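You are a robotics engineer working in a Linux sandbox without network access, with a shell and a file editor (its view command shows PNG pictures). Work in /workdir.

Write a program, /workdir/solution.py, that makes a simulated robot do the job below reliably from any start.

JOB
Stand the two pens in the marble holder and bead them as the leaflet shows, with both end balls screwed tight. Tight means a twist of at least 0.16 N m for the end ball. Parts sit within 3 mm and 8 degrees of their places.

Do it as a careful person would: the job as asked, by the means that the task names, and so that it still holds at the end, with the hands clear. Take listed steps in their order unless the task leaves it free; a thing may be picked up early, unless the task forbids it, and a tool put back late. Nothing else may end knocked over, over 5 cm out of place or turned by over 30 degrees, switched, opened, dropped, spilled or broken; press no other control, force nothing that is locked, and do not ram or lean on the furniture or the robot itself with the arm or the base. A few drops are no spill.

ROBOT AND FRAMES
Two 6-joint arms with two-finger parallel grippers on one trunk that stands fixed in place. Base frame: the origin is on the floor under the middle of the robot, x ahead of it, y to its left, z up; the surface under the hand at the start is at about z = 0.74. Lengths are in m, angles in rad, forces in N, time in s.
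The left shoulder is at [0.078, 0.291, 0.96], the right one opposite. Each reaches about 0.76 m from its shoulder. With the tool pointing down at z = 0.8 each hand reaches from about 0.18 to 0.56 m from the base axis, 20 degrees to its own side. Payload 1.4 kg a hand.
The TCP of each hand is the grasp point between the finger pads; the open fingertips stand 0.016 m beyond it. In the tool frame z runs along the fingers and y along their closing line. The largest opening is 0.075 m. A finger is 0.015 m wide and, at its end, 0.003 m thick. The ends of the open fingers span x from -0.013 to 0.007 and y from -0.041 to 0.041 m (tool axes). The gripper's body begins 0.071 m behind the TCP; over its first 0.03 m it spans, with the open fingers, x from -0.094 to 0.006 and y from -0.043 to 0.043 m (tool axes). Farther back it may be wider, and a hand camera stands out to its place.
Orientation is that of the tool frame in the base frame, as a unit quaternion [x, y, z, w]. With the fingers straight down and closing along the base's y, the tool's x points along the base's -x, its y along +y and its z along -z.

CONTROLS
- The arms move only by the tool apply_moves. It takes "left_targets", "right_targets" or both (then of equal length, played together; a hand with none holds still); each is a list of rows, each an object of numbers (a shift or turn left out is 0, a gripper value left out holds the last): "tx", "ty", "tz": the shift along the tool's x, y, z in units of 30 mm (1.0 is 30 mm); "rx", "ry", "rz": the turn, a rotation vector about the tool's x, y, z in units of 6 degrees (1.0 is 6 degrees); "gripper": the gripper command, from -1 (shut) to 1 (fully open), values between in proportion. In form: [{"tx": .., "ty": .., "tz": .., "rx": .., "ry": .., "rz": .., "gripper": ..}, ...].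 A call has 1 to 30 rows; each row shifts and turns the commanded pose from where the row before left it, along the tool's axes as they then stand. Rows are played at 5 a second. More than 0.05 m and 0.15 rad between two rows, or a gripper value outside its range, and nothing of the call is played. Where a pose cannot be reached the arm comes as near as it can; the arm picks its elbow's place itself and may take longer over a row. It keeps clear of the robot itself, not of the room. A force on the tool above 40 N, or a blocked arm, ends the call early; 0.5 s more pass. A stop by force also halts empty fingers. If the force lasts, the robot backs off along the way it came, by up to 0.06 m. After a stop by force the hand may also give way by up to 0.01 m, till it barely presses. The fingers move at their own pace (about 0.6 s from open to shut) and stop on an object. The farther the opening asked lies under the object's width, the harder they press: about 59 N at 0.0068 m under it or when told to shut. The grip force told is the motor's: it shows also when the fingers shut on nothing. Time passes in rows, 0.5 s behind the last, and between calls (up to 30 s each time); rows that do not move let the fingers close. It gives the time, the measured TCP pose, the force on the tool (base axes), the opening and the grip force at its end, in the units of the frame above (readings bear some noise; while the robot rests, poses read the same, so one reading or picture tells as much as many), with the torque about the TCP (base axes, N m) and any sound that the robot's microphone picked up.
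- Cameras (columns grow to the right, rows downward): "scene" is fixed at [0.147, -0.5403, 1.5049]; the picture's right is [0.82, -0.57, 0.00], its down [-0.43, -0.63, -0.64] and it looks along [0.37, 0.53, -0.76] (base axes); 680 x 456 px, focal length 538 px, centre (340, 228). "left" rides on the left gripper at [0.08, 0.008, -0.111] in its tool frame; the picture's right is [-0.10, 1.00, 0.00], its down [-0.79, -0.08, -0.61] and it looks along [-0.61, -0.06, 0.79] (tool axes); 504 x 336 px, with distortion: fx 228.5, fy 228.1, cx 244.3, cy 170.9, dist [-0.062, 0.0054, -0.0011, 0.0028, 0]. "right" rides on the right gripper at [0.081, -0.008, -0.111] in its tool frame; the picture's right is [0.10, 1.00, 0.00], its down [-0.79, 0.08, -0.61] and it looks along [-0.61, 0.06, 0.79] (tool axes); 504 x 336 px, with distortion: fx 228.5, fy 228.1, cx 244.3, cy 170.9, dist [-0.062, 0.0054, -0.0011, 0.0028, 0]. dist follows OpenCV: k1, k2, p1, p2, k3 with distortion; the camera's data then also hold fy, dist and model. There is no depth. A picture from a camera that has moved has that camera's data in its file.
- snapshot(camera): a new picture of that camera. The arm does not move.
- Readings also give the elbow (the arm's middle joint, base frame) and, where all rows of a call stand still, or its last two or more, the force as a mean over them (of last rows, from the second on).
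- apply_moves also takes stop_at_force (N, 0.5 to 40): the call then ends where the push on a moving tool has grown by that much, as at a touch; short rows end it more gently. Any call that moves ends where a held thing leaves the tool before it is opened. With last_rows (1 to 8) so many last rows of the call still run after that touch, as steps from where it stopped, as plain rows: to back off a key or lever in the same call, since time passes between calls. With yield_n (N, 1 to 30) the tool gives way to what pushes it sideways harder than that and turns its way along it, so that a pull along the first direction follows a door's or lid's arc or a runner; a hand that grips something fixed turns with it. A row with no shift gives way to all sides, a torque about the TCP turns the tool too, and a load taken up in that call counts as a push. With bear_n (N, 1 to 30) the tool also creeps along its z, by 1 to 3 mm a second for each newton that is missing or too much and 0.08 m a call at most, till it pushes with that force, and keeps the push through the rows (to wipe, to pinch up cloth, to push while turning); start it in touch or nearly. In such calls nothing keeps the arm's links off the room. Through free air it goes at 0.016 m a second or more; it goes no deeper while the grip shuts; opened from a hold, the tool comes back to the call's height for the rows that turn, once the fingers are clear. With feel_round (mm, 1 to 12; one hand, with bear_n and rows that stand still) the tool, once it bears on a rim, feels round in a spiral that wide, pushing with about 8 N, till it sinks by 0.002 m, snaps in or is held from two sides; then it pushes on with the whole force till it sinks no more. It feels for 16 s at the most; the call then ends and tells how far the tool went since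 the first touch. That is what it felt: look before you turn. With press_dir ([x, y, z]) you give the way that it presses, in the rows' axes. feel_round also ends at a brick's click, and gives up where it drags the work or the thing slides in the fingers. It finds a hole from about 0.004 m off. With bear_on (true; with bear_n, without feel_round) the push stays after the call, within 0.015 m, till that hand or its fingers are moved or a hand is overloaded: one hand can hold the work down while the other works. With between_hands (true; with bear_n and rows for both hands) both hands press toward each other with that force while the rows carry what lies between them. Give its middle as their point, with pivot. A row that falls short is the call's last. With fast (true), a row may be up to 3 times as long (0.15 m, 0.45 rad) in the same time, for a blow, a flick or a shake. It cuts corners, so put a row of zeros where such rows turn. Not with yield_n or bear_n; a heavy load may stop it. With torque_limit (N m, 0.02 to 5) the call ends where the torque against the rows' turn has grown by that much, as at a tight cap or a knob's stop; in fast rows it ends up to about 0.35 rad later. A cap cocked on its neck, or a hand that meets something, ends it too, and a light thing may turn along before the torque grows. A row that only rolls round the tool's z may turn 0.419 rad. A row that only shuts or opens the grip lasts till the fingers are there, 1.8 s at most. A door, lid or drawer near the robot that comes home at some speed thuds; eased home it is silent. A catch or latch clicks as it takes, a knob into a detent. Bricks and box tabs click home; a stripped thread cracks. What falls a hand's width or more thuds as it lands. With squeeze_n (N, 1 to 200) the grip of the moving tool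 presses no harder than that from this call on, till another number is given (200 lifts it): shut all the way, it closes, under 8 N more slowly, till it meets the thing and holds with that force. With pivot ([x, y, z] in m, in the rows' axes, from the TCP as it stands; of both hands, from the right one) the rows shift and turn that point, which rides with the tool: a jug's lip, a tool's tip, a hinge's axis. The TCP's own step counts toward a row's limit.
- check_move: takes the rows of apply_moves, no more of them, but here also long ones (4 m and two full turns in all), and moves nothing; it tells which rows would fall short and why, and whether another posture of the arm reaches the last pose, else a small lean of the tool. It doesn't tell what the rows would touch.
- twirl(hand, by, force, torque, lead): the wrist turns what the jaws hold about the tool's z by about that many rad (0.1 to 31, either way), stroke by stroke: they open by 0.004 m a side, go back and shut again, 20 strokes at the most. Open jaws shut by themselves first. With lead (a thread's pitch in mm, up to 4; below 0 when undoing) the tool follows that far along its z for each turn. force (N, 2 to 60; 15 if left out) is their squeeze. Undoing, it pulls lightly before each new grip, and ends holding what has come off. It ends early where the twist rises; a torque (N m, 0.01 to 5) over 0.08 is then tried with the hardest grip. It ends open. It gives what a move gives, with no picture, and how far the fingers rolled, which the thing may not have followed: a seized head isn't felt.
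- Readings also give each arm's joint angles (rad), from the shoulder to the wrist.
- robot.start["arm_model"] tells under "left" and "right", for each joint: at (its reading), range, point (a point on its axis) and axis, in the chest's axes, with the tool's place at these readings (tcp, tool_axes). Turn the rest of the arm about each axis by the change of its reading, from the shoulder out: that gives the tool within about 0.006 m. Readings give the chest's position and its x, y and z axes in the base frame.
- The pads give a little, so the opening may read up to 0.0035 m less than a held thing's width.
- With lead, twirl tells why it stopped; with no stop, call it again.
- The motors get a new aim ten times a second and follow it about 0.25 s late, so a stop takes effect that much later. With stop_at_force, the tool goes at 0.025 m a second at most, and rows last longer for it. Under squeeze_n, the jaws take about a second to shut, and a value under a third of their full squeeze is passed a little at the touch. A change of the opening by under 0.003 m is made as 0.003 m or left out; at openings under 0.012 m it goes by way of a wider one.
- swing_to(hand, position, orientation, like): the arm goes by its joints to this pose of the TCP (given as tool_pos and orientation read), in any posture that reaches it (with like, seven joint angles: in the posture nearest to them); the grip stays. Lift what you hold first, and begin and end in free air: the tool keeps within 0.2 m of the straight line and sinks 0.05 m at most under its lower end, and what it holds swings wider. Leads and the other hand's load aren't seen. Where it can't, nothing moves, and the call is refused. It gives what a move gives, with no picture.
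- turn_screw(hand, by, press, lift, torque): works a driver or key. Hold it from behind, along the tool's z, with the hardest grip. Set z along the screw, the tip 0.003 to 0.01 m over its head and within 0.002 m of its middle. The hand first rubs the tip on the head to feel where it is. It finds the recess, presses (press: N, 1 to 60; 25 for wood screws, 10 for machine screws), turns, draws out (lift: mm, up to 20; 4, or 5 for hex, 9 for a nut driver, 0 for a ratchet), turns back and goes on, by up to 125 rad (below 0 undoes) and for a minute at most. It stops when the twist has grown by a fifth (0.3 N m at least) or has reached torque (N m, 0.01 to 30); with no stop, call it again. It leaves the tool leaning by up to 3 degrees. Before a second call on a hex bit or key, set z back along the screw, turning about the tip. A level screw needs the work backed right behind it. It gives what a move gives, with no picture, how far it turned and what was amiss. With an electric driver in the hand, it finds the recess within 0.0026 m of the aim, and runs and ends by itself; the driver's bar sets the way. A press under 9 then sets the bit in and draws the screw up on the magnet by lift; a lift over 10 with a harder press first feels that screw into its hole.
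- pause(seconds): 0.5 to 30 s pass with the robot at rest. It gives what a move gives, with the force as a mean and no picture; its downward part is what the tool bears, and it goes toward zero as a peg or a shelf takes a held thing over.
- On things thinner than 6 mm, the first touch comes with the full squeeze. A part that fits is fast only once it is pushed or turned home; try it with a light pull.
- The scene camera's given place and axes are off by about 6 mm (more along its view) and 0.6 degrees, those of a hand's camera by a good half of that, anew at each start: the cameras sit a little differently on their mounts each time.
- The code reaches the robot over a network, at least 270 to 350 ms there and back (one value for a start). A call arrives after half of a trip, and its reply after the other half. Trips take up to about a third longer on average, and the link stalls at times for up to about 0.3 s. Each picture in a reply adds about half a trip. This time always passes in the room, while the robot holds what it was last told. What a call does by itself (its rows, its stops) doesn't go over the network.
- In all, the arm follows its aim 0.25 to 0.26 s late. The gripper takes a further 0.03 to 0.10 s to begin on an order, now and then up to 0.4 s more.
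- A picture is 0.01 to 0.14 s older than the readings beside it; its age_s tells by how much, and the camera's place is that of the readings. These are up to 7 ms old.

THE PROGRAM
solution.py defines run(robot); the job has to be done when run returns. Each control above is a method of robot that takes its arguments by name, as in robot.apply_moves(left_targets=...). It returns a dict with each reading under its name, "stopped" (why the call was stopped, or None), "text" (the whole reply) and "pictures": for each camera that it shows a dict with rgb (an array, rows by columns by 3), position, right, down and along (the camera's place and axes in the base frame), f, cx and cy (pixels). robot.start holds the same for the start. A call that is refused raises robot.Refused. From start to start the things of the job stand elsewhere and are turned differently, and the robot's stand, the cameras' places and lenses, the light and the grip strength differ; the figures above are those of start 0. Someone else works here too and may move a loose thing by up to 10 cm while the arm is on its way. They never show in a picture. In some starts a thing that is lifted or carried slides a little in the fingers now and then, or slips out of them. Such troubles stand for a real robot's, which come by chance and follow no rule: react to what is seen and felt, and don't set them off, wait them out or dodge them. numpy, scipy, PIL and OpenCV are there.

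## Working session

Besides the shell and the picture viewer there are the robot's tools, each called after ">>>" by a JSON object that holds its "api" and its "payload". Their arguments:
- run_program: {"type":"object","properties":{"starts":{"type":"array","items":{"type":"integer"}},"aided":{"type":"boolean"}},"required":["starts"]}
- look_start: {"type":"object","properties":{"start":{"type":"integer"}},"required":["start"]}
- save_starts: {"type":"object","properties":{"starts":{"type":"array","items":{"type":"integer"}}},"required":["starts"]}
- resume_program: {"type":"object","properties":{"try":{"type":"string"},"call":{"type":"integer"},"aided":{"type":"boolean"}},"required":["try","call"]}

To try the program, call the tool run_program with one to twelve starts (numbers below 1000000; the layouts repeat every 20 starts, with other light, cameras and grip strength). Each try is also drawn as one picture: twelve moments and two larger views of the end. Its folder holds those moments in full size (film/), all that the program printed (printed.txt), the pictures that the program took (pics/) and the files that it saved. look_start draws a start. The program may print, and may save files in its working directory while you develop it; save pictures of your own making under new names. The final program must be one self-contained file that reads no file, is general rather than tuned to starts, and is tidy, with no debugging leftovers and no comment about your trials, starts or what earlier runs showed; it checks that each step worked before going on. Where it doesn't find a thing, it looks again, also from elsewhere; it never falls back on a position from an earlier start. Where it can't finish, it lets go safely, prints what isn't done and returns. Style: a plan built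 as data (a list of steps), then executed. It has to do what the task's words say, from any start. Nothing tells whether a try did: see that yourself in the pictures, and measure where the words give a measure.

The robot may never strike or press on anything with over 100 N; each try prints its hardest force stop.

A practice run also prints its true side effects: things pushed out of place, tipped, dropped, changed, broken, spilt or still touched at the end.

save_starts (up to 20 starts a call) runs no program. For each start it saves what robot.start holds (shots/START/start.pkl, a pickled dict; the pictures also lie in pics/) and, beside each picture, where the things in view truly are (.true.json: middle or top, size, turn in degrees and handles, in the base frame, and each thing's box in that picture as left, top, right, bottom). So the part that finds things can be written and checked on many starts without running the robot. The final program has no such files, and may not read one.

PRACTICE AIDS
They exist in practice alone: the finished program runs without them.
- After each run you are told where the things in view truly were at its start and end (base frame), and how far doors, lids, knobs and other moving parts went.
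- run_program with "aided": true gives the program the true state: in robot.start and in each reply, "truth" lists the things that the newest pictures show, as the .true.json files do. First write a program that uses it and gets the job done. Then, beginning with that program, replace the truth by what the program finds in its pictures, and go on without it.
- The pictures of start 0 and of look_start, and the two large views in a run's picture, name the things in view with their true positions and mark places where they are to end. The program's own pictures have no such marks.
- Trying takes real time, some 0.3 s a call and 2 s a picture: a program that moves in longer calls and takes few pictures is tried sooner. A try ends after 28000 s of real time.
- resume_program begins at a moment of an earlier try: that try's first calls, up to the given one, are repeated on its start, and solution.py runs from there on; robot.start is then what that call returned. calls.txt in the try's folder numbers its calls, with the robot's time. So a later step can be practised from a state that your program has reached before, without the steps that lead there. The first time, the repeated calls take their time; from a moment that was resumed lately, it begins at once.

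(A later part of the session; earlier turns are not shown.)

```bash
cd /workdir; sed -n 1,380p src/p4_scene.py
```

```text
# ----------------------------------------------------------------------------------------------
# The things on the table
# ----------------------------------------------------------------------------------------------

@dataclass
class Kind:
    """A kind of bead: its profile (height and radius in mm, about its middle) and its tone."""
    profile: list
    tone: tuple
    wanted: int
    mirrored: bool = True
    tilts: tuple = (0.55, 1.57)  # how far its axis leans when it lies on its side

    def __post_init__(self):
        self.profile = np.array(self.profile + [(-h, r) for h, r in self.profile] * self.mirrored) / 1000
        self.foot, self.width = -self.profile[:, 0].min(), 2 * self.profile[:, 1].max() + 0.0006
        self.height = np.ptp(self.profile[:, 0])

    def rest_height(self, axis):
        """How high above the floor the middle lies when the axis points this way."""
        rise = axis[..., 2:]
        return (np.sqrt(np.maximum(1 - rise**2, 0)) * (self.profile[:, 1] + 0.0003)
                - rise * self.profile[:, 0]).max(-1)


ROUND = [(8, 4), (6, 6.4), (3, 8.4), (0, 8.7)]
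HEXAGON = [(8, 4.3), (3, 9.1)]
DISC = [(4, 6.3), (2, 8.2), (0, 8.4)]
BALL = [(7.2 * np.sin(a), 7.2 * np.cos(a)) for a in degrees_from(-15, 90, 15)] + [(-10.5, 3.7)]
KINDS = {
    "pink round": Kind(ROUND, (0.28, 0.22, 0.01), 2),
    "white disc": Kind(DISC, (-0.10, 0.14, 0.17), 2),
    "green melon": Kind([(8, 4), (6, 7.2), (3, 9.2), (0, 9.6)], (-0.25, -0.16, -0.02), 1),
    "teal round": Kind(ROUND, (-0.81, 0.03, -0.14), 1),
    "yellow hexagon": Kind(HEXAGON, (0.07, -0.59, 0.01), 1),
    "brown barrel": Kind([(8, 5.4), (4, 7.1), (0, 7.6)], (0.34, -0.29, -0.26), 1),
    "orange hexagon": Kind(HEXAGON, (0.40, -0.39, -0.07), 1),
    "end ball": Kind(BALL, (0.19, -0.47, -0.17), 2, mirrored=False, tilts=(1.27, 2.8)),
    "red hexagon": Kind(HEXAGON, (1.08, 0.19, -0.26), 1),
    "blue round": Kind(ROUND, (-0.34, 0.51, -0.17), 1),
    "black disc": Kind(DISC, (0.0, 0.10, -0.35), 1),
}
SPARES = ("red hexagon", "blue round", "black disc")
WHITE, GREY = ((-0.12, 0.16, 0.10), (0.09, 0.10, 0.10)), ((-0.12, 0.24, -0.10), (0.09, 0.12, 0.12))
STEEL, MARBLE_LIGHTNESS = np.array([-0.5, 0.87, 0.0]), 0.1
PEN_TONES = {"gold": ((0.15, -0.55, -0.12), (0.14, 0.18, 0.25)),
             "purple": ((0.22, 0.52, -0.13), (0.2, 0.2, 0.25))}

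HOLDER_HALF, HOLDER_TOP, HOLE_OFFSET, HOLE_RADIUS = (0.065, 0.03, 0.028), 0.796, 0.035, 0.006
BOARD_HALF, BOARD_TOP, PEG_SHOULDER, PEG_TOP = (0.115, 0.052, 0.005), 0.75, 0.755, 0.762
PEGS = np.stack(grid([-0.09, -0.03, 0.03, 0.09], [-0.028, 0.028], [0.0]), -1)
LEAFLET_HALF, LEAFLET_LEAN = (0.002, 0.21, 0.15), np.radians(26.5)
REST_HEIGHT, KIT_HEIGHT, KIT_BEGINS = 0.015, 0.07, -0.3
OVERLAP = 0.013

# Along a pen, from its middle towards the rod's end.
PEN_TIP, CONE_END, COLLAR, ROD_END = -0.081, -0.067, 0.009, 0.081
BALL_LOOSE, BALL_TIGHT, THREAD_TURNS = 0.0865, 0.0835, 6.0
BARREL_RADIUS, ROD_RADIUS = 0.0055, 0.0015
ON_REST, ON_TABLE, STANDING = 0.758, TABLE + BARREL_RADIUS, 0.827
HOLE_DEPTH = HOLDER_TOP - STANDING - PEN_TIP


@dataclass(eq=False)
class Bead:
    """A loose bead or end ball. Its axis runs through the hole; a ball's points away from the collar."""
    name: str
    mark: Mark
    axis: np.ndarray = field(default_factory=UP.copy)
    handled: bool = False

    @property
    def kind(self):
        return KINDS[self.name]

    @property
    def middle(self):
        return self.mark.place

    def boxes(self):
        return [Box(self.middle, (0, 0, 0), radius=self.kind.width / 2)]


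@dataclass(eq=False)
class Pen:
    """A pen. Its axis points to the rod's end; once it stands, it has a hole and takes beads."""
    name: str
    middle: np.ndarray
    axis: np.ndarray
    hole: int = None
    beads: list = field(default_factory=list)
    turns: float = 0.0

    def at(self, along):
        return self.middle + along * self.axis

    def stack_top(self):
        return COLLAR + sum(KINDS[name].height for name in self.beads if name != "end ball")

    def seats(self):
        """How far along the pen the middle of each of its beads lies."""
        kinds = [KINDS[name] for name in self.beads]
        middles = COLLAR + np.cumsum([kind.height for kind in kinds]) - [kind.foot for kind in kinds]
        ball = np.interp(self.turns, [0, THREAD_TURNS], [BALL_LOOSE, BALL_TIGHT])
        return [ball if name == "end ball" else middle for name, middle in zip(self.beads, middles)]

    def lowering(self, name):
        """How far past the rod's end a bead's foot is brought before it is let go."""
        return 0.005 if name == "end ball" else min(0.028, ROD_END - self.stack_top() - 0.003)

    def boxes(self):
        parts = [(PEN_TIP + 0.005, COLLAR - 0.003, BARREL_RADIUS), (COLLAR, ROD_END, 0.003)]
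        parts += [(COLLAR + 0.008, self.stack_top() - 0.006, 0.0105)] * bool(self.beads)
        parts += [(ROD_END, ROD_END + 0.006, 0.009)] * ("end ball" in self.beads)
        return [Box(self.at((low + high) / 2), (0, 0, abs(high - low) / 2), frame_along(self.axis), radius)
                for low, high, radius in parts]

    def stations(self):
        """Where along the pen its outline can be seen, with the radius there."""
        first = HOLDER_TOP - STANDING if self.hole else PEN_TIP
        along = np.arange(first + 0.002, (COLLAR if "end ball" in self.beads else ROD_END) - 0.001, 0.002)
        along = along[(along < COLLAR - 0.001) | (along > self.stack_top() + 0.002)]
        radius = np.interp(along, [PEN_TIP, CONE_END, COLLAR, COLLAR + 0.0001],
                           [0.001, BARREL_RADIUS, BARREL_RADIUS, ROD_RADIUS])
        return (np.r_[along, np.add.outer(self.seats(), [-0.001, 0, 0.001]).ravel()],
                np.r_[radius, np.repeat([KINDS[name].profile[:, 1].max() for name in self.beads], 3)])


def pen_outline(stations, middles, axes, eye):
    """Points and normals of a pen's outline, for one or many poses."""
    along, radius = (np.tile(values, 2)[:, None] for values in stations)
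    side = unit(np.cross(axes, eye - middles))[..., None, :] * np.repeat([1, -1], len(along) // 2)[:, None]
    return middles[..., None, :] + along * axes[..., None, :] + radius * side, side


def rectangle_outline(half_x, half_y, height):
    points = [[x, y, height] for y in (half_y, -half_y) for x in np.linspace(-0.9, 0.9, 14) * half_x]
    points += [[x, y, height] for x in (half_x, -half_x) for y in np.linspace(-0.8, 0.8, 7) * half_y]
    return np.array(points), np.repeat([[0, 1, 0], [0, -1, 0], [1, 0, 0], [-1, 0, 0]], [14, 14, 7, 7], 0)


def placed(*outlines):
    """A function that gives the points and normals of outlines for poses (x, y and yaw)."""
    points, normals = (np.vstack(part) for part in zip(*outlines))

    def at_poses(poses, _eye):
        axes = np.swapaxes(turn(poses[..., 2:] * UP), -1, -2)
        return (poses * [1, 1, 0])[..., None, :] + points @ axes, normals @ axes
    return at_poses


HOLDER_OUTLINE = placed(rectangle_outline(*HOLDER_HALF[:2], HOLDER_TOP), *(
    (HOLE_RADIUS * circle(12) + [x, 0, HOLDER_TOP], circle(12)) for x in (HOLE_OFFSET, -HOLE_OFFSET)))
BOARD_OUTLINE = placed(rectangle_outline(*BOARD_HALF[:2], BOARD_TOP))
LEAFLET_OUTLINE = placed(
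    (np.linspace([0, -0.2, TABLE], [0, 0.2, TABLE], 40), np.tile([-1, 0, 0], (40, 1))),
    *((np.linspace([0, y, TABLE], [0.1 * np.tan(LEAFLET_LEAN), y, TABLE + 0.1], 10), np.tile([0, y, 0], (10, 1)))
      for y in (LEAFLET_HALF[1], -LEAFLET_HALF[1])))


def fit_outline(views, outline, start, steps, screens=(), first=2, paired=False):
    """The pose at which outline(poses, eye) fits the pictures best, and how well it does."""
    shown = [(view, view.shows(outline(np.array(start), view.eye)[0], screens)) for view in views]
    shown = [(view, seen) for view, seen in shown if seen.mean() > 0.2]
    if not shown:
        return np.array(start), 0.0
    best = start
    for gap, scale, reach in ((1.5, 1.0, first), (1.0, 0.3, 2)):
        best, fit = climb(lambda poses: sum(edge_score(view, *outline(poses, view.eye), gap, seen, paired)
                                            for view, seen in shown), best, np.multiply(steps, scale), 2, reach)
    return best, fit / sum(seen.mean() for _, seen in shown)


def box_round(patch, height):
    """The smallest box of a given height that stands on the table round a patch of points."""
    middle, size, angle = cv2.minAreaRect(patch)
    return Box(np.r_[middle, TABLE], np.r_[np.divide(size, 2), height], turn(np.radians(angle) * UP))


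def tone_miss(tones, kind):
    """How unlike a kind these tones are, in standard deviations."""
    spread = np.r_[0.05 + 0.12 * np.abs(kind.tone[:2]), 0.06]
    return norm((tones - kind.tone) / spread)


class Scene:
    """What is where, as far as the pictures have shown it."""

    def __init__(self, calibration):
        self.calibration = calibration
        self.holder = self.leaflet = self.table = None
        self.boards, self.kit, self.beads, self.pens = [], [], [], {}
        self.decoys, self.keep_out = [], []

    def holder_pose(self):
        return np.r_[self.holder.middle[:2], heading_of(self.holder.axes[:, 0])]

    def hole(self, side):
        return self.holder.middle + self.holder.axes @ [side * HOLE_OFFSET, 0, HOLDER_HALF[2]]

    def set_holder(self, pose):
        """Put the holder, and with it the pens that stand in it, at x, y and yaw."""
        self.holder = Box(np.r_[pose[:2], HOLDER_TOP - HOLDER_HALF[2]], HOLDER_HALF, turn(pose[2] * UP))
        for pen in self.pens.values():
            if pen.hole:
                pen.middle, pen.axis = self.hole(pen.hole) + (STANDING - HOLDER_TOP) * UP, UP.copy()

    def obstacles(self, *but):
        things = [thing for thing in self.beads + list(self.pens.values()) if thing not in but]
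        pegs = [Box(board.middle + board.axes @ peg, (0, 0, PEG_TOP - board.middle[2] - 0.003), radius=0.003)
                for board in self.boards for peg in PEGS]
        return ([box for box in (self.holder, self.leaflet) if box and box not in but] + self.boards + pegs
                + self.kit + [box for thing in things for box in thing.boxes()])

    @contextmanager
    def without(self, thing):
        """The scene as it will be once a bead or a pen has been picked up."""
        beads, self.beads = self.beads, [bead for bead in self.beads if bead is not thing]
        pens, self.pens = self.pens, {name: pen for name, pen in self.pens.items() if pen is not thing}
        try:
            yield
        finally:
            self.beads, self.pens = beads, pens

    @contextmanager
    def holder_at(self, pose, finished=False):
        """The scene as it will be with the holder at this pose, and with both pens beaded if finished."""
        holder, pens = self.holder, self.pens
        self.pens = {name: replace(pen) for name, pen in pens.items()}
        for name, hole in zip(PEN_TONES, (1, -1)) if finished else ():
            self.pens[name] = Pen(name, UP, UP, hole, ["pink round"] * 4 + ["end ball"])
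        self.set_holder(pose)
        try:
            yield
        finally:
            self.holder, self.pens = holder, pens

    def needed_beads(self):
        return [bead for bead in self.beads if bead.name not in SPARES]

    def drop_doubles(self, bead):
        """Forget the beads that would overlap this one."""
        for other in list(self.beads):
            if other is not bead and norm(other.middle - bead.middle) < OVERLAP:
                note("double", other.name, "of", bead.name)
                self.beads.remove(other)
                other.mark.sightings.clear()

    def screens(self, *but):
        """The boxes that may hide something lying on the table."""
        return [box for box in (ROBOT_STAND, self.holder, self.leaflet) if box] + [
            box for pen in self.pens.values() if pen.hole and pen not in but for box in pen.boxes()]

    def floor_at(self, point):
        """The height on which a bead at this place rests."""
        if self.holder and self.holder.distance(np.r_[point[:2], self.holder.middle[2]]) < 0:
            return HOLDER_TOP
        for board in self.boards:
            local = (point - board.middle) @ board.axes * [1, 1, 0]
            if (np.abs(local) - BOARD_HALF < 0.004).all():
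                return PEG_SHOULDER if norm(PEGS - local).min() < 0.008 else BOARD_TOP
        return TABLE

    def find_holder(self, views, area=WORK_AREA):
        """Look for the holder's white top with its two dark holes."""
        points = area_grid(HOLDER_TOP, area)
        tones = tone_map(views, points)
        dent = np.clip(tones[..., 2] - cv2.medianBlur(np.ascontiguousarray(tones[..., 2]), 5)
                       + tones[..., 2] - cv2.GaussianBlur(tones[..., 2], (0, 0), 5), -0.2, 0)
        template = frame_template(*HOLDER_HALF[:2], 0.005) + [(1, 0, 0, *HOLDER_HALF[:2])] + [
            (-0.5, x, 0, 0.004, 0.004) for x in (HOLE_OFFSET, -HOLE_OFFSET)]
        yaws = degrees_from(-90, 85, 5) + (self.holder_pose()[2] if self.holder else 0)
        starts = [np.r_[place[:2], yaw] for place, yaw, _ in matches(
            likeness(tones, *WHITE) + 4 * dent, points, template, yaws, 4)]
        starts += [self.holder_pose()] if self.holder else []
        fits = [fit_outline(views, HOLDER_OUTLINE, start, [0.002, 0.002, 0.03]) for start in starts]
        pose, fit = max(fits, key=lambda fit: fit[1])
        note("holder", pose, *[f[1] for f in fits])
        if fit > 0.25:
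            self.set_holder(pose)
        return fit > 0.25

    def track_holder(self, view, least=0.27):
        """Where a picture shows the holder, or None if it does not fit that well near where it was."""
        start = self.holder_pose()
        screens = [box for pen in self.pens.values() if pen.hole for box in pen.boxes()[1:]]
        pose, fit = fit_outline([view], HOLDER_OUTLINE, start, [0.0012, 0.0012, 0.015], screens, 3)
        note("track", (pose - start) * 1e3, fit)
        return pose if fit > least else None

    def find_furnishing(self, views):
        """The leaflet, the boards, the table's edge and other kit: what is only to be avoided."""
        points = area_grid(BOARD_TOP)
        tones = tone_map(views, points, self.screens())
        template = [(1, 0.012, 0, 0.012, 0.21), (-1, -0.012, 0, 0.012, 0.21),
                    (-0.3, 0.01, 0.235, 0.01, 0.015), (-0.3, 0.01, -0.235, 0.01, 0.015)]
        foot, yaw, score = matches(likeness(tones, *WHITE), points, template, degrees_from(-45, 45, 1.5))[0]
        if score > 0.25:
            pose = fit_outline(views, LEAFLET_OUTLINE, np.r_[foot[:2] + 0.01 * level(yaw)[:2], yaw],
                               [0.002, 0.004, 0.01], self.screens(), 3)[0]
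            axes = turn(pose[2] * UP) @ turn([0, LEAFLET_LEAN, 0])
            self.leaflet = Box(np.r_[pose[:2], TABLE] + axes @ (LEAFLET_HALF * np.array([1, 0, 1])),
                               LEAFLET_HALF, axes)
        self.find_boards(views, tones, points)
        wood = (norm(tones[..., :2]) < 0.08) & (tones[..., 2] > -0.2) & tones.any(-1)
        self.table = box_round(np.vstack(patches(smoothed(wood, cv2.MORPH_OPEN, 7), points, 0.006)), 0.1)
        coloured = (norm(tones[..., :2]) > 0.16) & (norm(tones[..., :2] - GREY[0][:2]) > 0.2)
        coloured &= self.on_table(points, 0.01) & (self.leaflet_gap(points) > 0.03)
        for board in self.boards:
            coloured &= board.distance(points) > 0.002
        coloured = smoothed(smoothed(coloured, cv2.MORPH_OPEN, 3), cv2.MORPH_CLOSE, 5)
        self.kit = [box_round(patch, KIT_HEIGHT) for patch in patches(coloured, points, 0.0015)
                    if patch[:, 1].min() < KIT_BEGINS]
        self.kit += [box_round(patch, REST_HEIGHT) for patch in patches(
            smoothed(coloured, cv2.MORPH_OPEN, 13), points, 0.0015) if patch[:, 1].min() > KIT_BEGINS]

    def find_boards(self, views, tones, points):
        self.boards = []
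        for place, yaw, score in matches(likeness(tones, *GREY), points, frame_template(*BOARD_HALF[:2], 0.005),
                                         degrees_from(-90, 88, 2), 6):
            if score > 0.2 and len(self.boards) < 2 and all(b.distance(place) > 0.05 for b in self.boards):
                pose = fit_outline(views, BOARD_OUTLINE, np.r_[place[:2], yaw], [0.002, 0.002, 0.02],
                                   self.screens(), 3)[0]
                self.boards.append(Box(np.r_[pose[:2], BOARD_TOP - BOARD_HALF[2]], BOARD_HALF, turn(pose[2] * UP)))

    def on_table(self, points, margin):
        return self.table.distance(points) < -margin

    def leaflet_gap(self, points):
        """How far in front of the leaflet, or beside it, the points lie."""
        if not self.leaflet:
            return np.inf
        local = (points - self.leaflet.middle) @ self.leaflet.axes
        return np.maximum(-local[..., 0], np.abs(local[..., 1]) - LEAFLET_HALF[1])

    def find_pen(self, name, views, area=WORK_AREA, known=None):
        """Look for a pen that lies on the rest or on the table. Its axis may be known from before."""
        template = [(1, 0, 0, 0.032, 0.004), (-0.5, 0, 0.012, 0.032, 0.003), (-0.5, 0, -0.012, 0.032, 0.003)]
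        found = []
        for height in (ON_REST, ON_TABLE):
            points = area_grid(height, area)
            evidence = likeness(tone_map(views, points, self.screens()), *PEN_TONES[name])
            if height == ON_TABLE:
                for box in self.kit:
                    evidence[box.distance(points) < 0] = 0
            place, yaw, score = matches(evidence, points, template, degrees_from(0, 175, 5))[0]
            if score > 0.15:
                pens = [Pen(name, place + 0.033 * level(way), level(way)) for way in (yaw, yaw + np.pi)]
                fits = [self.fit_pen(pen, views, 0.005) for pen in pens]
                ratings = [fit + self.rod_fit(pen, views) + 0.05 * (known is not None and known @ pen.axis > 0.9)
                           for fit, pen in zip(fits, pens)]
                pen = pens[np.argmax(ratings)]
                found.append((self.fit_pen(pen, views, 0.005) * self.barrel_tint(pen, views), pen))
                note(name, height, score, np.array(fits), np.array(ratings), self.barrel_tint(pen, views), pen.middle)
        rating, pen = max(found, key=lambda option: option[0], default=(0, None))
        if rating > 0.19:
            self.pens[name] = pen
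        return rating > 0.19

    def fit_pen(self, pen, views, step):
        """Fit a lying pen's place and heading to the pictures, and tell how well they fit."""
        start, yaw, stations = pen.middle, heading_of(pen.axis), pen.stations()
        axes = turn(yaw * UP)

        def pose_of(changes):
            return start + (changes * [1, 1, 0]) @ axes.T, level(yaw + changes[..., 2])

        change, fit = fit_outline(views, lambda changes, eye: pen_outline(stations, *pose_of(changes), eye),
                                  np.zeros(3), [step, 0.0015, 0.025], self.screens(), 3, True)
        pen.middle, pen.axis = pose_of(change)
        return fit

    def rod_fit(self, pen, views):
        """How clearly the pictures show a lying pen's rod as a thin grey line. This tells its ends apart."""
        rod, total, count = pen.at(np.linspace(COLLAR + 0.018, ROD_END - 0.003, 30)[:, None]), 0, 10
        for view in views:
            toward = view.eye - pen.middle
            side = unit(np.cross(pen.axis, toward)) * (ROD_RADIUS + 2 * PIXEL * norm(toward))
```

```bash
cd /workdir; sed -n 381,664p src/p4_scene.py; cat src/p6_look.py
```

```text
            left, middle, right = (pick_pixels(view.sharp, view.project(rod + k * side)) for k in (-1, 0, 1))
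            ridge = np.maximum(np.minimum((middle - left) @ STEEL, (middle - right) @ STEEL) - 0.01, 0)
            seen = view.shows(rod, self.screens())
            total, count = total + (seen * ridge / (ridge + 0.04)).sum(), count + seen.sum()
        return total / count

    def barrel_tint(self, pen, views):
        """The share of a lying pen's barrel that has the pen's tint."""
        line = pen.at(np.linspace(CONE_END + 0.003, COLLAR - 0.003, 20)[:, None])
        seen = np.array([view.shows(line, self.screens()) for view in views])
        return (seen & [has_tint(view, line, PEN_TONES[pen.name][0]) for view in views]).sum() / (seen.sum() + 1)

    def find_beads(self, views, names, area=WORK_AREA):
        """Look for beads of these kinds, apart from those already known. Gives the new ones."""
        taken = [box for thing in self.beads + list(self.pens.values()) for box in thing.boxes()]
        taken += [Box(box.middle, box.half + UP, box.axes, 0.015 if box.half[2] == KIT_HEIGHT else -0.007)
                  for box in self.kit] + self.decoys
        blobs = [blob for height in (TABLE + 0.0085, BOARD_TOP + 0.01)
                 for blob in zip(*shared_blobs(views, area_grid(height, area), self.screens()))]
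        if any(pen.beads for pen in self.pens.values()):
            on_holder = area_grid(HOLDER_TOP + 0.0085, self.holder.middle[:2] + np.array([[-0.08], [0.08]]))
            blobs += [(place, tone + [0, 0, MARBLE_LIGHTNESS], strength)
                      for place, tone, strength in zip(*shared_blobs(views, on_holder, self.screens()))
                      if self.floor_at(place) == HOLDER_TOP]
        blobs = [blob for blob in blobs if min((box.distance(blob[0]) for box in taken), default=1) > 0.004]
        blobs.sort(key=lambda blob: -blob[2])
        blobs = [blob for i, blob in enumerate(blobs) if self.on_table(blob[0], -0.01)
                 and all(norm((blob[0] - other[0])[:2]) > 0.017 for other in blobs[:i])]
        places, tones, strengths = (np.reshape([blob[k] for blob in blobs], shape)
                                    for k, shape in enumerate([(-1, 3), (-1, 3), -1]))
        usual = np.array([0.33 * norm(np.array(KINDS[name].tone)) for name in names])[:, None]
        cost = np.array([tone_miss(tones, KINDS[name])**2 for name in names]).reshape(len(names), -1)
        cost = cost + 3 * np.maximum(np.log(usual / strengths), 0)**2
        note("beads", [(name, np.sort(row)[:3].round(1).tolist()) for name, row in zip(names, cost)])
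        found = [self.add_bead(names[row], places[column])
                 for row, column in zip(*linear_sum_assignment(np.c_[cost, np.full((len(names),) * 2, 16)]))
                 if column < len(blobs)]
        for bead in found:
            for view in views:
                self.sight(view, bead, 0.006)
        return found

    def add_bead(self, name, place):
        self.beads.append(Bead(name, self.new_mark(np.r_[place[:2], self.floor_at(place) + KINDS[name].foot])))
        return self.beads[-1]

    def new_mark(self, place):
        self.calibration.marks.append(Mark(place, place, (0.004, 0.004, 0.0008)))
        return self.calibration.marks[-1]

    def fit_axis(self, bead, views):
        """Fit a lying bead's axis to close pictures. Gives middle, axis and the lead of 'upright'.

        An end ball looks much the same on its head, but is unlikely to stand so before it has been handled.
        """
        kind, floor = bead.kind, self.floor_at(bead.middle)
        screens = self.screens() + self.boards

        def pose_of(poses):
            axes = np.sin(poses[..., 2:3]) * level(poses[..., 3]) + np.cos(poses[..., 2:3]) * UP
            return np.concatenate([poses[..., :2], floor + kind.rest_height(axes)[..., None]], -1), axes

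        def score(poses):
            middles, axes = pose_of(poses)
            total = 0
            for view in views:
                toward = unit(view.eye - bead.middle)
                points, normals = solid_outline(kind.profile, axes, toward, 24)
                seen = view.shows(bead.middle + solid_outline(kind.profile, UP, toward, 24)[0], screens)
                total += edge_score(view, middles[:, None] + points, normals, 1.2, seen)
                if kind.mirrored and seen.mean() > 0.6:
                    total += 0.25 * hole_score(view, middles, axes, kind)
            return total / len(views) - 0.035 * (axes[:, 2] < -0.4) * (not bead.handled)

        shifts = np.stack(grid(*[np.arange(-0.004, 0.0045, 0.001)] * 2), -1) + bead.middle[:2]
        fits = []
        for low, high in ((0, 0), kind.tilts):
            tilts, ways = grid(np.arange(low, high + 0.01, 0.25), degrees_from(0, 350, 12) * bool(high))
            starts = np.unique(np.c_[tilts, ways], axis=0)
            starts = np.c_[np.repeat(shifts, len(starts), 0), np.tile(starts, (len(shifts), 1))]
            starts[:, :2] += (kind.foot - kind.height / 2) * pose_of(starts)[1][:, :2]
            scores = np.concatenate([score(part) for part in np.array_split(starts, len(starts) // 500 + 1)])
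            fits.append(climb(lambda poses: score(poses) - (poses[:, 2] < low) - (poses[:, 2] > high),
                              starts[np.argmax(scores)], [0.0005, 0.0005, 0.12, 0.1], 3, 1))
        lead = fits[0][1] - fits[1][1]
        return *pose_of(fits[int(lead < 0)][0]), lead

    def outline_in_sight(self, view, bead, least=0.7):
        """A lying bead's outline and which of its points a picture shows, or None if it shows too few."""
        toward, distance = unit(view.eye - bead.middle), norm(view.eye - bead.middle)
        if toward[2] < 0.1 or distance > 0.55 or not view.shows(bead.middle):
            return None
        outline = solid_outline(bead.kind.profile, bead.axis, toward)
        screens = self.screens() + [other.boxes()[0] for other in self.beads
                                    if OVERLAP < norm(other.middle - bead.middle) < 0.06
                                    and norm(view.eye - other.middle) < distance]
        screens += self.boards * (self.floor_at(bead.middle) == TABLE)
        seen = view.shows(bead.middle + 1.15 * outline[0], screens)
        return (outline, seen) if seen.mean() > least else None

    def sight(self, view, bead, search):
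        """Measure a lying bead in a picture for the calibration. Tells if it was made out."""
        outline, seen = self.outline_in_sight(view, bead) or (None, None)
        if not outline:
            return False
        found, fit = measure(view, bead.middle, outline, search, seen / seen.mean())
        if fit < 0.25 or tint_share(view, found + 0.6 * outline[0][seen], bead.kind) < 0.5:
            return False
        bead.mark.sightings.append((view, view.ray_to(found), 0.4))
        return True


def sideways(view, point):
    """The level direction across the line of sight."""
    return unit(np.cross(UP, point - view.eye))


def fit_lean(view, pen, along, screens, reach, lean=0.04):
    """How far across the line of sight a point of a nearly upright pen truly lies, and the fit."""
    stations, side, count = pen.stations(), sideways(view, pen.middle), int(reach / 0.0006)
    points, normals = pen_outline(stations, pen.middle, pen.axis, view.eye)
    levers = np.tile([np.ones_like(stations[0]), stations[0] - along], 2)
    change, fit = fit_outline([view], lambda changes, _: (points + (changes @ levers)[..., None] * side, normals),
                              np.zeros(2), [0.0006, lean / count], screens, count, True)
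    return change[0], fit


def fit_held_pen(view, name, spot, axis, hinge):
    """The axis of a pen that may have turned between the pads about the gripped spot, and the fit."""
    stations, side = Pen(name, spot, axis).stations(), np.cross(hinge, axis)
    barrel = np.linspace(CONE_END, COLLAR - 0.008, 20)[:, None]

    def score(changes):
        axes = turn(changes[:, :1] * hinge) @ axis
        middles = spot + changes[:, 1:] * side - PEN_GRIP * axes
        points, normals = pen_outline(stations, middles, axes, view.eye)
        tones = pick_pixels(view.sharp, view.project(middles[:, None] + barrel * axes[:, None]))
        return (edge_score(view, points, normals, 1.5, view.shows(points), True)
                + 0.3 * likeness(tones[..., :2], *np.array(PEN_TONES[name])[:, :2]).mean(-1))

    options = np.stack(grid(degrees_from(-60, 60, 0.6), np.arange(-0.004, 0.0045, 0.001)), -1)
    start = options[np.argmax(np.concatenate([score(part) for part in np.array_split(options, 8)]))]
    change, fit = climb(score, start, [0.005, 0.0005], 1)
    return turn(change[0] * hinge) @ axis, fit


def fingers_hide(arm, eye, points):
    """Whether one of an arm's fingers is between the eye and points that lie between its pads."""
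    tcp, axes = arm.pose()
    eye, points = (eye - tcp) @ axes, (points - tcp) @ axes
    hidden = np.zeros(len(points), bool)
    for plane in np.sign(eye[1]) * (arm.width / 2 + np.array([0.0, 0.004])) if abs(eye[1]) > 0.02 else ():
        x, _, z = (points + ((plane - points[:, 1]) / (eye[1] - points[:, 1]))[:, None] * (eye - points)).T
        hidden |= (z < 0.0165) & (x < 0.007) & (x > -0.008 - 0.65 * (0.016 - z))
    return hidden


def fit_bead(view, name, middle, axis, search):
    """Where across the line of sight a bead lies that is near this place and in plain view, or None."""
    points, normals = solid_outline(KINDS[name].profile, axis, unit(view.eye - middle))
    found, fit = measure(view, middle, (points, normals), search)
    share = tint_share(view, found + 0.7 * points, KINDS[name])
    note("bead", name, view.arm.name, 1, fit, share, (found - middle) * 1e3)
    return found if fit > 0.25 and share > 0.4 else None


def finger_outline(view, hand):
    """Points and normals of the outline of a hand's fingertips, as the other hand's camera sees them."""
    tcp, axes = hand.pose()
    fingers = [tcp + ((FINGER_END + [0, hand.width / 2, 0]) * [1, side, 1]) @ axes.T for side in (1, -1)]
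    outline = []
    for finger, other in (fingers, fingers[::-1]):
        hull = cv2.convexHull(view.project(finger), returnPoints=False).ravel()
        cover = cv2.convexHull(view.project(other))
        for start, end in finger[[pair for pair in zip(hull, np.roll(hull, -1)) if FINGER_END[pair, 2].max() > 0],]:
            normal = unit(np.cross(end - start, start - view.eye))
            normal *= np.sign(dot(normal, start - finger.mean(0)))
            points = start + np.arange(0.0008, norm(end - start) - 0.0005, 0.0015)[:, None] * unit(end - start)
            outline += [(point, normal) for point in points
                        if cv2.pointPolygonTest(cover, view.project(point + 0.0015 * normal).tolist(), False) < 0]
    return np.swapaxes(outline, 0, 1)


def fit_hand(view, hand, kind, middle, axis):
    """How far across the line of sight the other hand's dark fingers, with a bead between them, truly lie."""
    toward, pixel = unit(view.eye - middle), PIXEL * norm(view.eye - middle)
    edges, outward = finger_outline(view, hand)
    free = (norm(np.cross(edges - middle, toward)) > kind.width / 2 + 0.001) | (dot(edges - middle, toward) > 0)
    points, normals = solid_outline(kind.profile, axis, toward)
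    seen, inner = ~fingers_hide(hand, view.eye, middle + points), middle + np.vstack([0.75 * points, 0.45 * points])
    inner, across = inner[~fingers_hide(hand, view.eye, inner)], frame_along(toward)[:, :2].T

    def score(changes):
        shifts = (changes @ across)[:, None]
        dark, light = (pick_pixels(view.sharp, view.project((edges + way * pixel * outward)[free] + shifts))[..., 2]
                       for way in (-1.5, 1.5))
        return (((light - dark) / (np.abs(light - dark) + 0.2)).mean(-1)
                + edge_score(view, middle + points + shifts, normals, 1.5, seen)
                + 0.003 * has_tint(view, inner + shifts, kind.tone).sum(-1) - 1000 * dot(changes, changes))

    change, fit = climb(score, [0, 0], [pixel, pixel], 2, int(0.009 / pixel))
    return change @ across, fit


def fit_gripped_bead(view, hand, kind, middle, axis):
    """Where a bead lies between the other hand's fingers, in a view that has been fitted to these."""
    tcp, axes = hand.pose()
    pixel, sight = PIXEL * norm(view.eye - middle), unit(((middle - tcp) @ axes - hand.mount()[0]) * [1, 0, 1])
    ways = np.array([sight, np.cross(sight, [0, 1, 0])]) @ axes.T
    edges, outward = finger_outline(view, hand)
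    finger = np.median(pick_pixels(view.sharp, view.project(edges - 2.5 * pixel * outward)), 0)
    outline, normals = solid_outline(kind.profile, axis, unit(view.eye - middle))

    def score(changes):
        points = middle + (changes @ ways)[:, None] + outline
        seen = ~fingers_hide(hand, view.eye, points.reshape(-1, 3)).reshape(len(changes), -1)
        inner, outer = (pick_pixels(view.sharp, view.project(points + way * pixel * normals)) for way in (-1.1, 1.1))
        step = norm(inner - outer)
        no_finger = np.clip(((inner - finger)[..., 2] + norm((inner - finger)[..., :2])) / 0.3 - 0.5, 0, 1)
        return (seen * (no_finger * step / (step + 0.2) - 0.3)).mean(-1) - changes**2 @ [1500, 10000]

    return middle + climb(score, [0, 0], [0.0007, 0.0005], 2, 8)[0] @ ways


def hole_score(view, middles, axes, kind):
    """How much darker than all round it the mouth of a bead's hole is, for many poses."""
    facing = dot(axes, unit(view.eye - middles))
    outward = axes * np.sign(facing)[..., None]
    first = unit(np.cross(outward, [0.3, 0.5, 0.01]))
    ring = circle(8)[:, :2] @ np.stack([first, np.cross(outward, first)], -2)
    mouths = (middles + (kind.foot - 0.0004) * outward)[..., None, :]
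    around, inside = (pick_pixels(view.sharp, view.project(points))[..., 2] for points in (
        mouths + 0.0042 * ring - 0.0008 * outward[..., None, :], mouths + 0.0008 * ring))
    contrast = np.sort(around, -1)[..., 1:4].mean(-1) - inside.mean(-1)
    return np.maximum(contrast / (np.abs(contrast) + 0.1), -0.3) * np.clip(np.abs(facing) / 0.25 - 0.5, 0, 1)


def has_tint(view, points, tone):
    """Which of these points have the tint of a tone, in whatever light or shade they lie."""
    tones, shades = pick_pixels(view.sharp, view.project(points)), view.shades(tone)
    tint = np.stack([np.interp(tones[..., 2], shades[:, 2], shades[:, k]) for k in (0, 1)], -1)
    tints = np.array([tint, (tint + tone[:2]) / 2])
    along = np.clip(dot(tones[..., :2], tints) / dot(tints, tints), 0.6, 1.5)[..., None] * tints
    return (norm(tones[..., :2] - along) < 0.1 + 0.15 * norm(along)).any(0)


def tint_share(view, points, kind):
    return has_tint(view, points, kind.tone).sum() / max(len(points), 1)


def pen_tints(view, pen, screens, reach=0.006):
    """For a standing pen's barrel and each of its beads: the share of it that has the right tint.

    The pen is shifted to where that fits best. Parts that are hidden get NaN.
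    """
    side, toward = sideways(view, pen.middle), unit(view.eye - pen.middle)
    up = unit(np.cross(toward, side)) * np.sign(np.cross(toward, side)[2])
    front = unit(toward * [1, 1, 0])
    parts = [(-0.008, 0.012, BARREL_RADIUS, PEN_TONES[pen.name][0])]
    parts += [(seat, 0.35 * KINDS[name].foot, KINDS[name].width / 2, KINDS[name].tone)
              for name, seat in zip(pen.beads, pen.seats())]
    across, along = (values[:, None] for values in grid(np.linspace(-0.5, 0.5, 5), np.linspace(-1, 1, 3)))
    shifts = np.stack(grid(np.arange(-reach, reach + 1e-4, 0.001), np.arange(-0.004, 0.0041, 0.001)), -1) @ [side, up]
    shares = np.full((len(parts), len(shifts)), np.nan)
    for share, (middle, half, radius, tone) in zip(shares, parts):
        points = pen.at(middle + half * along) + radius * (across * side + 0.9 * front)
        seen = view.shows(points, screens)
        if seen.mean() > 0.5:
            share[:] = has_tint(view, points[seen] + shifts[:, None], tone).mean(-1)
    return shares[:, np.argmax(np.nansum(shares, 0) - 10 * norm(shifts))]


def bead_lead(view, pen, screens):
    """How much more clearly a picture shows the outline of a standing pen's newest bead than the bare rod."""
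    seat, side = pen.seats()[-1], sideways(view, pen.middle)
    middle = pen.at(seat) + fit_lean(view, pen, seat, screens, 0.009)[0] * side
    along, normals = np.tile(np.linspace(-0.001, 0.003, 5), 2)[:, None], np.repeat([side, -side], 5, 0)
    rod = middle + along * UP + ROD_RADIUS * normals + np.linspace(-0.001, 0.001, 5)[:, None, None] * side
    outline = solid_outline(KINDS[pen.beads[-1]].profile, UP, unit(view.eye - middle))
    return measure(view, middle, outline, 0.002)[1] - edge_score(view, rod, normals, paired=True).max()


def note(*words):
    pass


# ----------------------------------------------------------------------------------------------
# Looking
# ----------------------------------------------------------------------------------------------


class Observer:
    """Takes pictures, and keeps the calibration and the scene up to date with them."""

    def __init__(self, robot):
        self.motion = Motion(robot)
        self.arms = self.motion.arms
        self.calibration = Calibration(self.arms)
        self.scene = Scene(self.calibration)
        self.planner = Planner(self.motion, self.scene)
        self.last_seen = HANDY

    def obstacles(self, *but):
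        return self.scene.obstacles(*but) if self.scene.table else [UNKNOWN_TABLE]

    def route(self, arm, q):
        """A path to a posture that, if it can, also stays out of where a moved thing may be."""
        path = self.motion.route(arm, q, self.obstacles(), self.scene.keep_out) if self.scene.keep_out else None
        return self.motion.route(arm, q, self.obstacles()) if path is None else path

    def go(self, arm, q, pace=FAST):
        path = self.route(arm, q)
        if path is None:
            raise Trouble(f"the {arm.name} arm has no clear way")
        self.motion.follow(arm, path, pace)

    def park(self, arm):
        q = posture(arm, *PARKED)
        if np.abs(q - arm.q).max() > 0.08:
            self.go(arm, q)

    def park_both(self):
        """Park the upper hand first. If the other one is in its way, park that one first."""
        upper, lower = sorted(self.arms, key=lambda arm: -arm.pose()[0][2])
        with suppress(Trouble):
            self.park(upper)
        self.park(lower)
        self.park(upper)

    def open_wide(self, arm):
        if arm.width < FULLY_OPEN - 0.005 and not len(arm.load):
            self.motion.grip(arm, FULLY_OPEN)

    def snap(self, arm):
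        picture = self.motion.call("snapshot", camera=arm.name)["pictures"][arm.name]
        arm.note_mount(picture)
        self.calibration.views.append(View(arm, self.motion.other(arm), picture))
        return self.calibration.views[-1]

    def look(self, arm, *but):
        """Take a picture and refine the calibration with the lying beads that it shows."""
        view = self.snap(arm)
        for bead in self.scene.beads:
            if bead not in but:
                self.scene.sight(view, bead, 0.004)
        self.calibration.adjust()
        return view

    def look_at(self, target, distance, elevation=1.0, earlier=(), *but):
        """A picture of a place from above, from another side than the earlier pictures."""
        ways = [unit(view.eye - target) for view in earlier]
        for arm, q in self.planner.outlooks(target, distance, elevation, ways, self.scene.screens(*but)):
            self.park(self.motion.other(arm))
            path = self.route(arm, q)
            if path is not None:
                with suppress(FallsShort):
                    self.motion.follow(arm, path, FAST)
                self.open_wide(arm)
                return self.look(arm, *but)
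        raise Trouble("no camera can be brought to look there")

    def survey(self):
        """Look over the table with both cameras, calibrate the arms and find what is there."""
        self.park_both()
        views = []
        for arm in self.arms:
            own = []
            for pose in SURVEY:
                self.go(arm, posture(arm, *pose))
                own.append(self.snap(arm))
            self.park(arm)
            views += own
        self.make_sense_of(views)

    def make_sense_of(self, views):
        scene, calibration = self.scene, self.calibration
        for arm in self.arms:
            own = [view for view in views if view.arm is arm]
            arm.error[:] = 0
            arm.error[LENS_SHIFT] = arm.expected_error[LENS_SHIFT] = fit_mount(own)
            for view in own:
                view.place()
            arm.table_tone += table_tone(own)
        scene.pens, calibration.marks = {}, []
        calibration.bootstrap(views)
        for _ in range(2):
            scene.beads, calibration.marks = [], []
            scene.find_holder(views)
            scene.find_furnishing(views)
            for name in PEN_TONES:
                if name not in scene.pens:
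                    scene.find_pen(name, views)
            scene.find_beads(views, [name for name, kind in KINDS.items() for _ in range(kind.wanted)])
            miss = calibration.adjust(4)
        for bead in sorted(scene.beads, key=lambda bead: -len(bead.mark.sightings)):
            if bead in scene.beads:
                scene.drop_doubles(bead)
        note("survey", miss, len(scene.beads), [len(bead.mark.sightings) for bead in scene.beads])
        if miss > 1.5 or len(scene.beads) < 8:
            scene.table = None
            raise Trouble("the pictures of the table do not agree")

    def tidy_up(self):
        for view in self.calibration.views:
            view.forget()

    def look_round(self, target, distance, count, *but):
        views = []
        for _ in range(count):
            views.append(self.look_at(target, distance, 1.0, views, *but))
        return views

    def search(self, near, find):
        """Look round a place, then over the whole table, till find(views, area) has a result to give."""
        everywhere = np.stack(grid([0.3, 0.5], [-0.28, -0.06, 0.16, 0.34], [TABLE]), -1)
        for place in [near] + sorted(everywhere, key=lambda place: norm(place - near)):
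            self.tidy_up()
            try:
                views = self.look_round(np.r_[place[:2], TABLE], 0.3, 3)
            except Trouble:
                continue
            found = find(views, place[:2] + np.array([[-0.17], [0.17]]))
            if found:
                return found
        raise Trouble("it is nowhere to be seen")

    def check_holder(self):
        """Look where the holder is, keeping clear of wherever it may be. Tells if it has been moved."""
        scene, old = self.scene, self.scene.holder
        tall = any(pen.hole for pen in scene.pens.values())
        scene.keep_out = [Box(old.middle, (0.12, 0.09, 0.14 if tall else 0.02), old.axes, 0.02)
                          if old else UNKNOWN_TABLE]
        try:
            pose = scene.track_holder(self.look_at(old.middle + HOLDER_HALF[2] * UP, 0.26), 0.39) if old else None
            if pose is None:
                self.search(old.middle if old else HANDY, scene.find_holder)
            else:
                scene.set_holder(pose)
        finally:
            scene.keep_out = []
        return not old or np.abs(scene.holder.distance(old.corners())).max() > 0.005

    def confirm(self, pen, camera):
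        """Whether a pen is seen standing with its newest part, by this camera or else from elsewhere."""
        views = [self.snap(camera)]
        while True:
            screens = self.scene.screens(pen)
            shares = pen_tints(views[-1], pen, screens)
            bare = bool(pen.beads) and pen.beads[-1] != "end ball" and bead_lead(views[-1], pen, screens) < 0.16
            note("confirm", views[-1].arm.name, shares, bare)
            if shares[-1] > 0.6 and np.nanmean(shares) > 0.6 and not bare:
                return True
            if len(views) == 4:
                return False
            if len(views) == 1:
                self.check_holder()
            views.append(self.look_at(pen.at(pen.stack_top()), 0.2, 0.4, views, pen))

    def locate_pen(self, name):
        """Look closely at a lying pen, and search for it if it is not where it was."""
        scene = self.scene
        near = scene.pens[name].at(-0.02) if name in scene.pens else self.last_seen
        for _ in range(3):
            if name in scene.pens:
                near = scene.pens[name].at(-0.02)
                views = self.look_round(near, 0.22, 2)
                if scene.find_pen(name, views, near[:2] + np.array([[-0.08], [0.08]]), scene.pens.pop(name).axis):
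                    return scene.pens[name]
            self.search(near, lambda views, area: scene.find_pen(name, views, area))
        raise Trouble(f"the {name} pen cannot be made out")

    def examine(self, bead):
        """Look closely at a lying bead for its place and its axis. False if it is not there."""
        scene, views, fit = self.scene, [], None
        bead.mark = scene.new_mark(bead.middle)
        for elevation in (1.15, 0.7, 1.3, 0.9):
            views.append(self.look_at(bead.middle, 0.18, elevation, views, bead))
            if scene.sight(views[-1], bead, 0.008):
                self.calibration.adjust()
            if len(views) - len(bead.mark.sightings) > 1:
                break
            fit = scene.fit_axis(bead, views) if len(bead.mark.sightings) > 1 else None
            if fit and fit[2] > 0.02:
                break
        if not fit:
            return False
        bead.mark.sightings.clear()
        bead.mark, bead.axis = scene.new_mark(fit[0]), fit[1]
        for view in views:
            scene.sight(view, bead, 0.002)
        scene.drop_doubles(bead)
        self.calibration.adjust()
        note("examined", bead.name, bead.middle, bead.axis, fit[2], len(views))
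        return True

    def locate_bead(self, name, wanted_at):
        """The lying bead of this kind nearest to a place, closely looked at. It is searched for if need be."""
        scene = self.scene
        bead = min((bead for bead in scene.beads if bead.name == name),
                   key=lambda bead: norm(bead.middle - wanted_at), default=None)
        if bead:
            if self.examine(bead):
                return bead
            scene.beads.remove(bead)
            self.last_seen = bead.middle
        return self.search_bead(name)

    def search_bead(self, name):
        """Search for a bead of this kind that is not among the known ones."""
        scene = self.scene
        scene.decoys = []
        for _ in range(4):
            bead, = self.search(self.last_seen, lambda views, area: scene.find_beads(views, [name], area))
            if self.examine(bead):
                return bead
            scene.beads.remove(bead)
            scene.decoys += bead.boxes()
        raise Trouble(f"the {name} cannot be made out")
```

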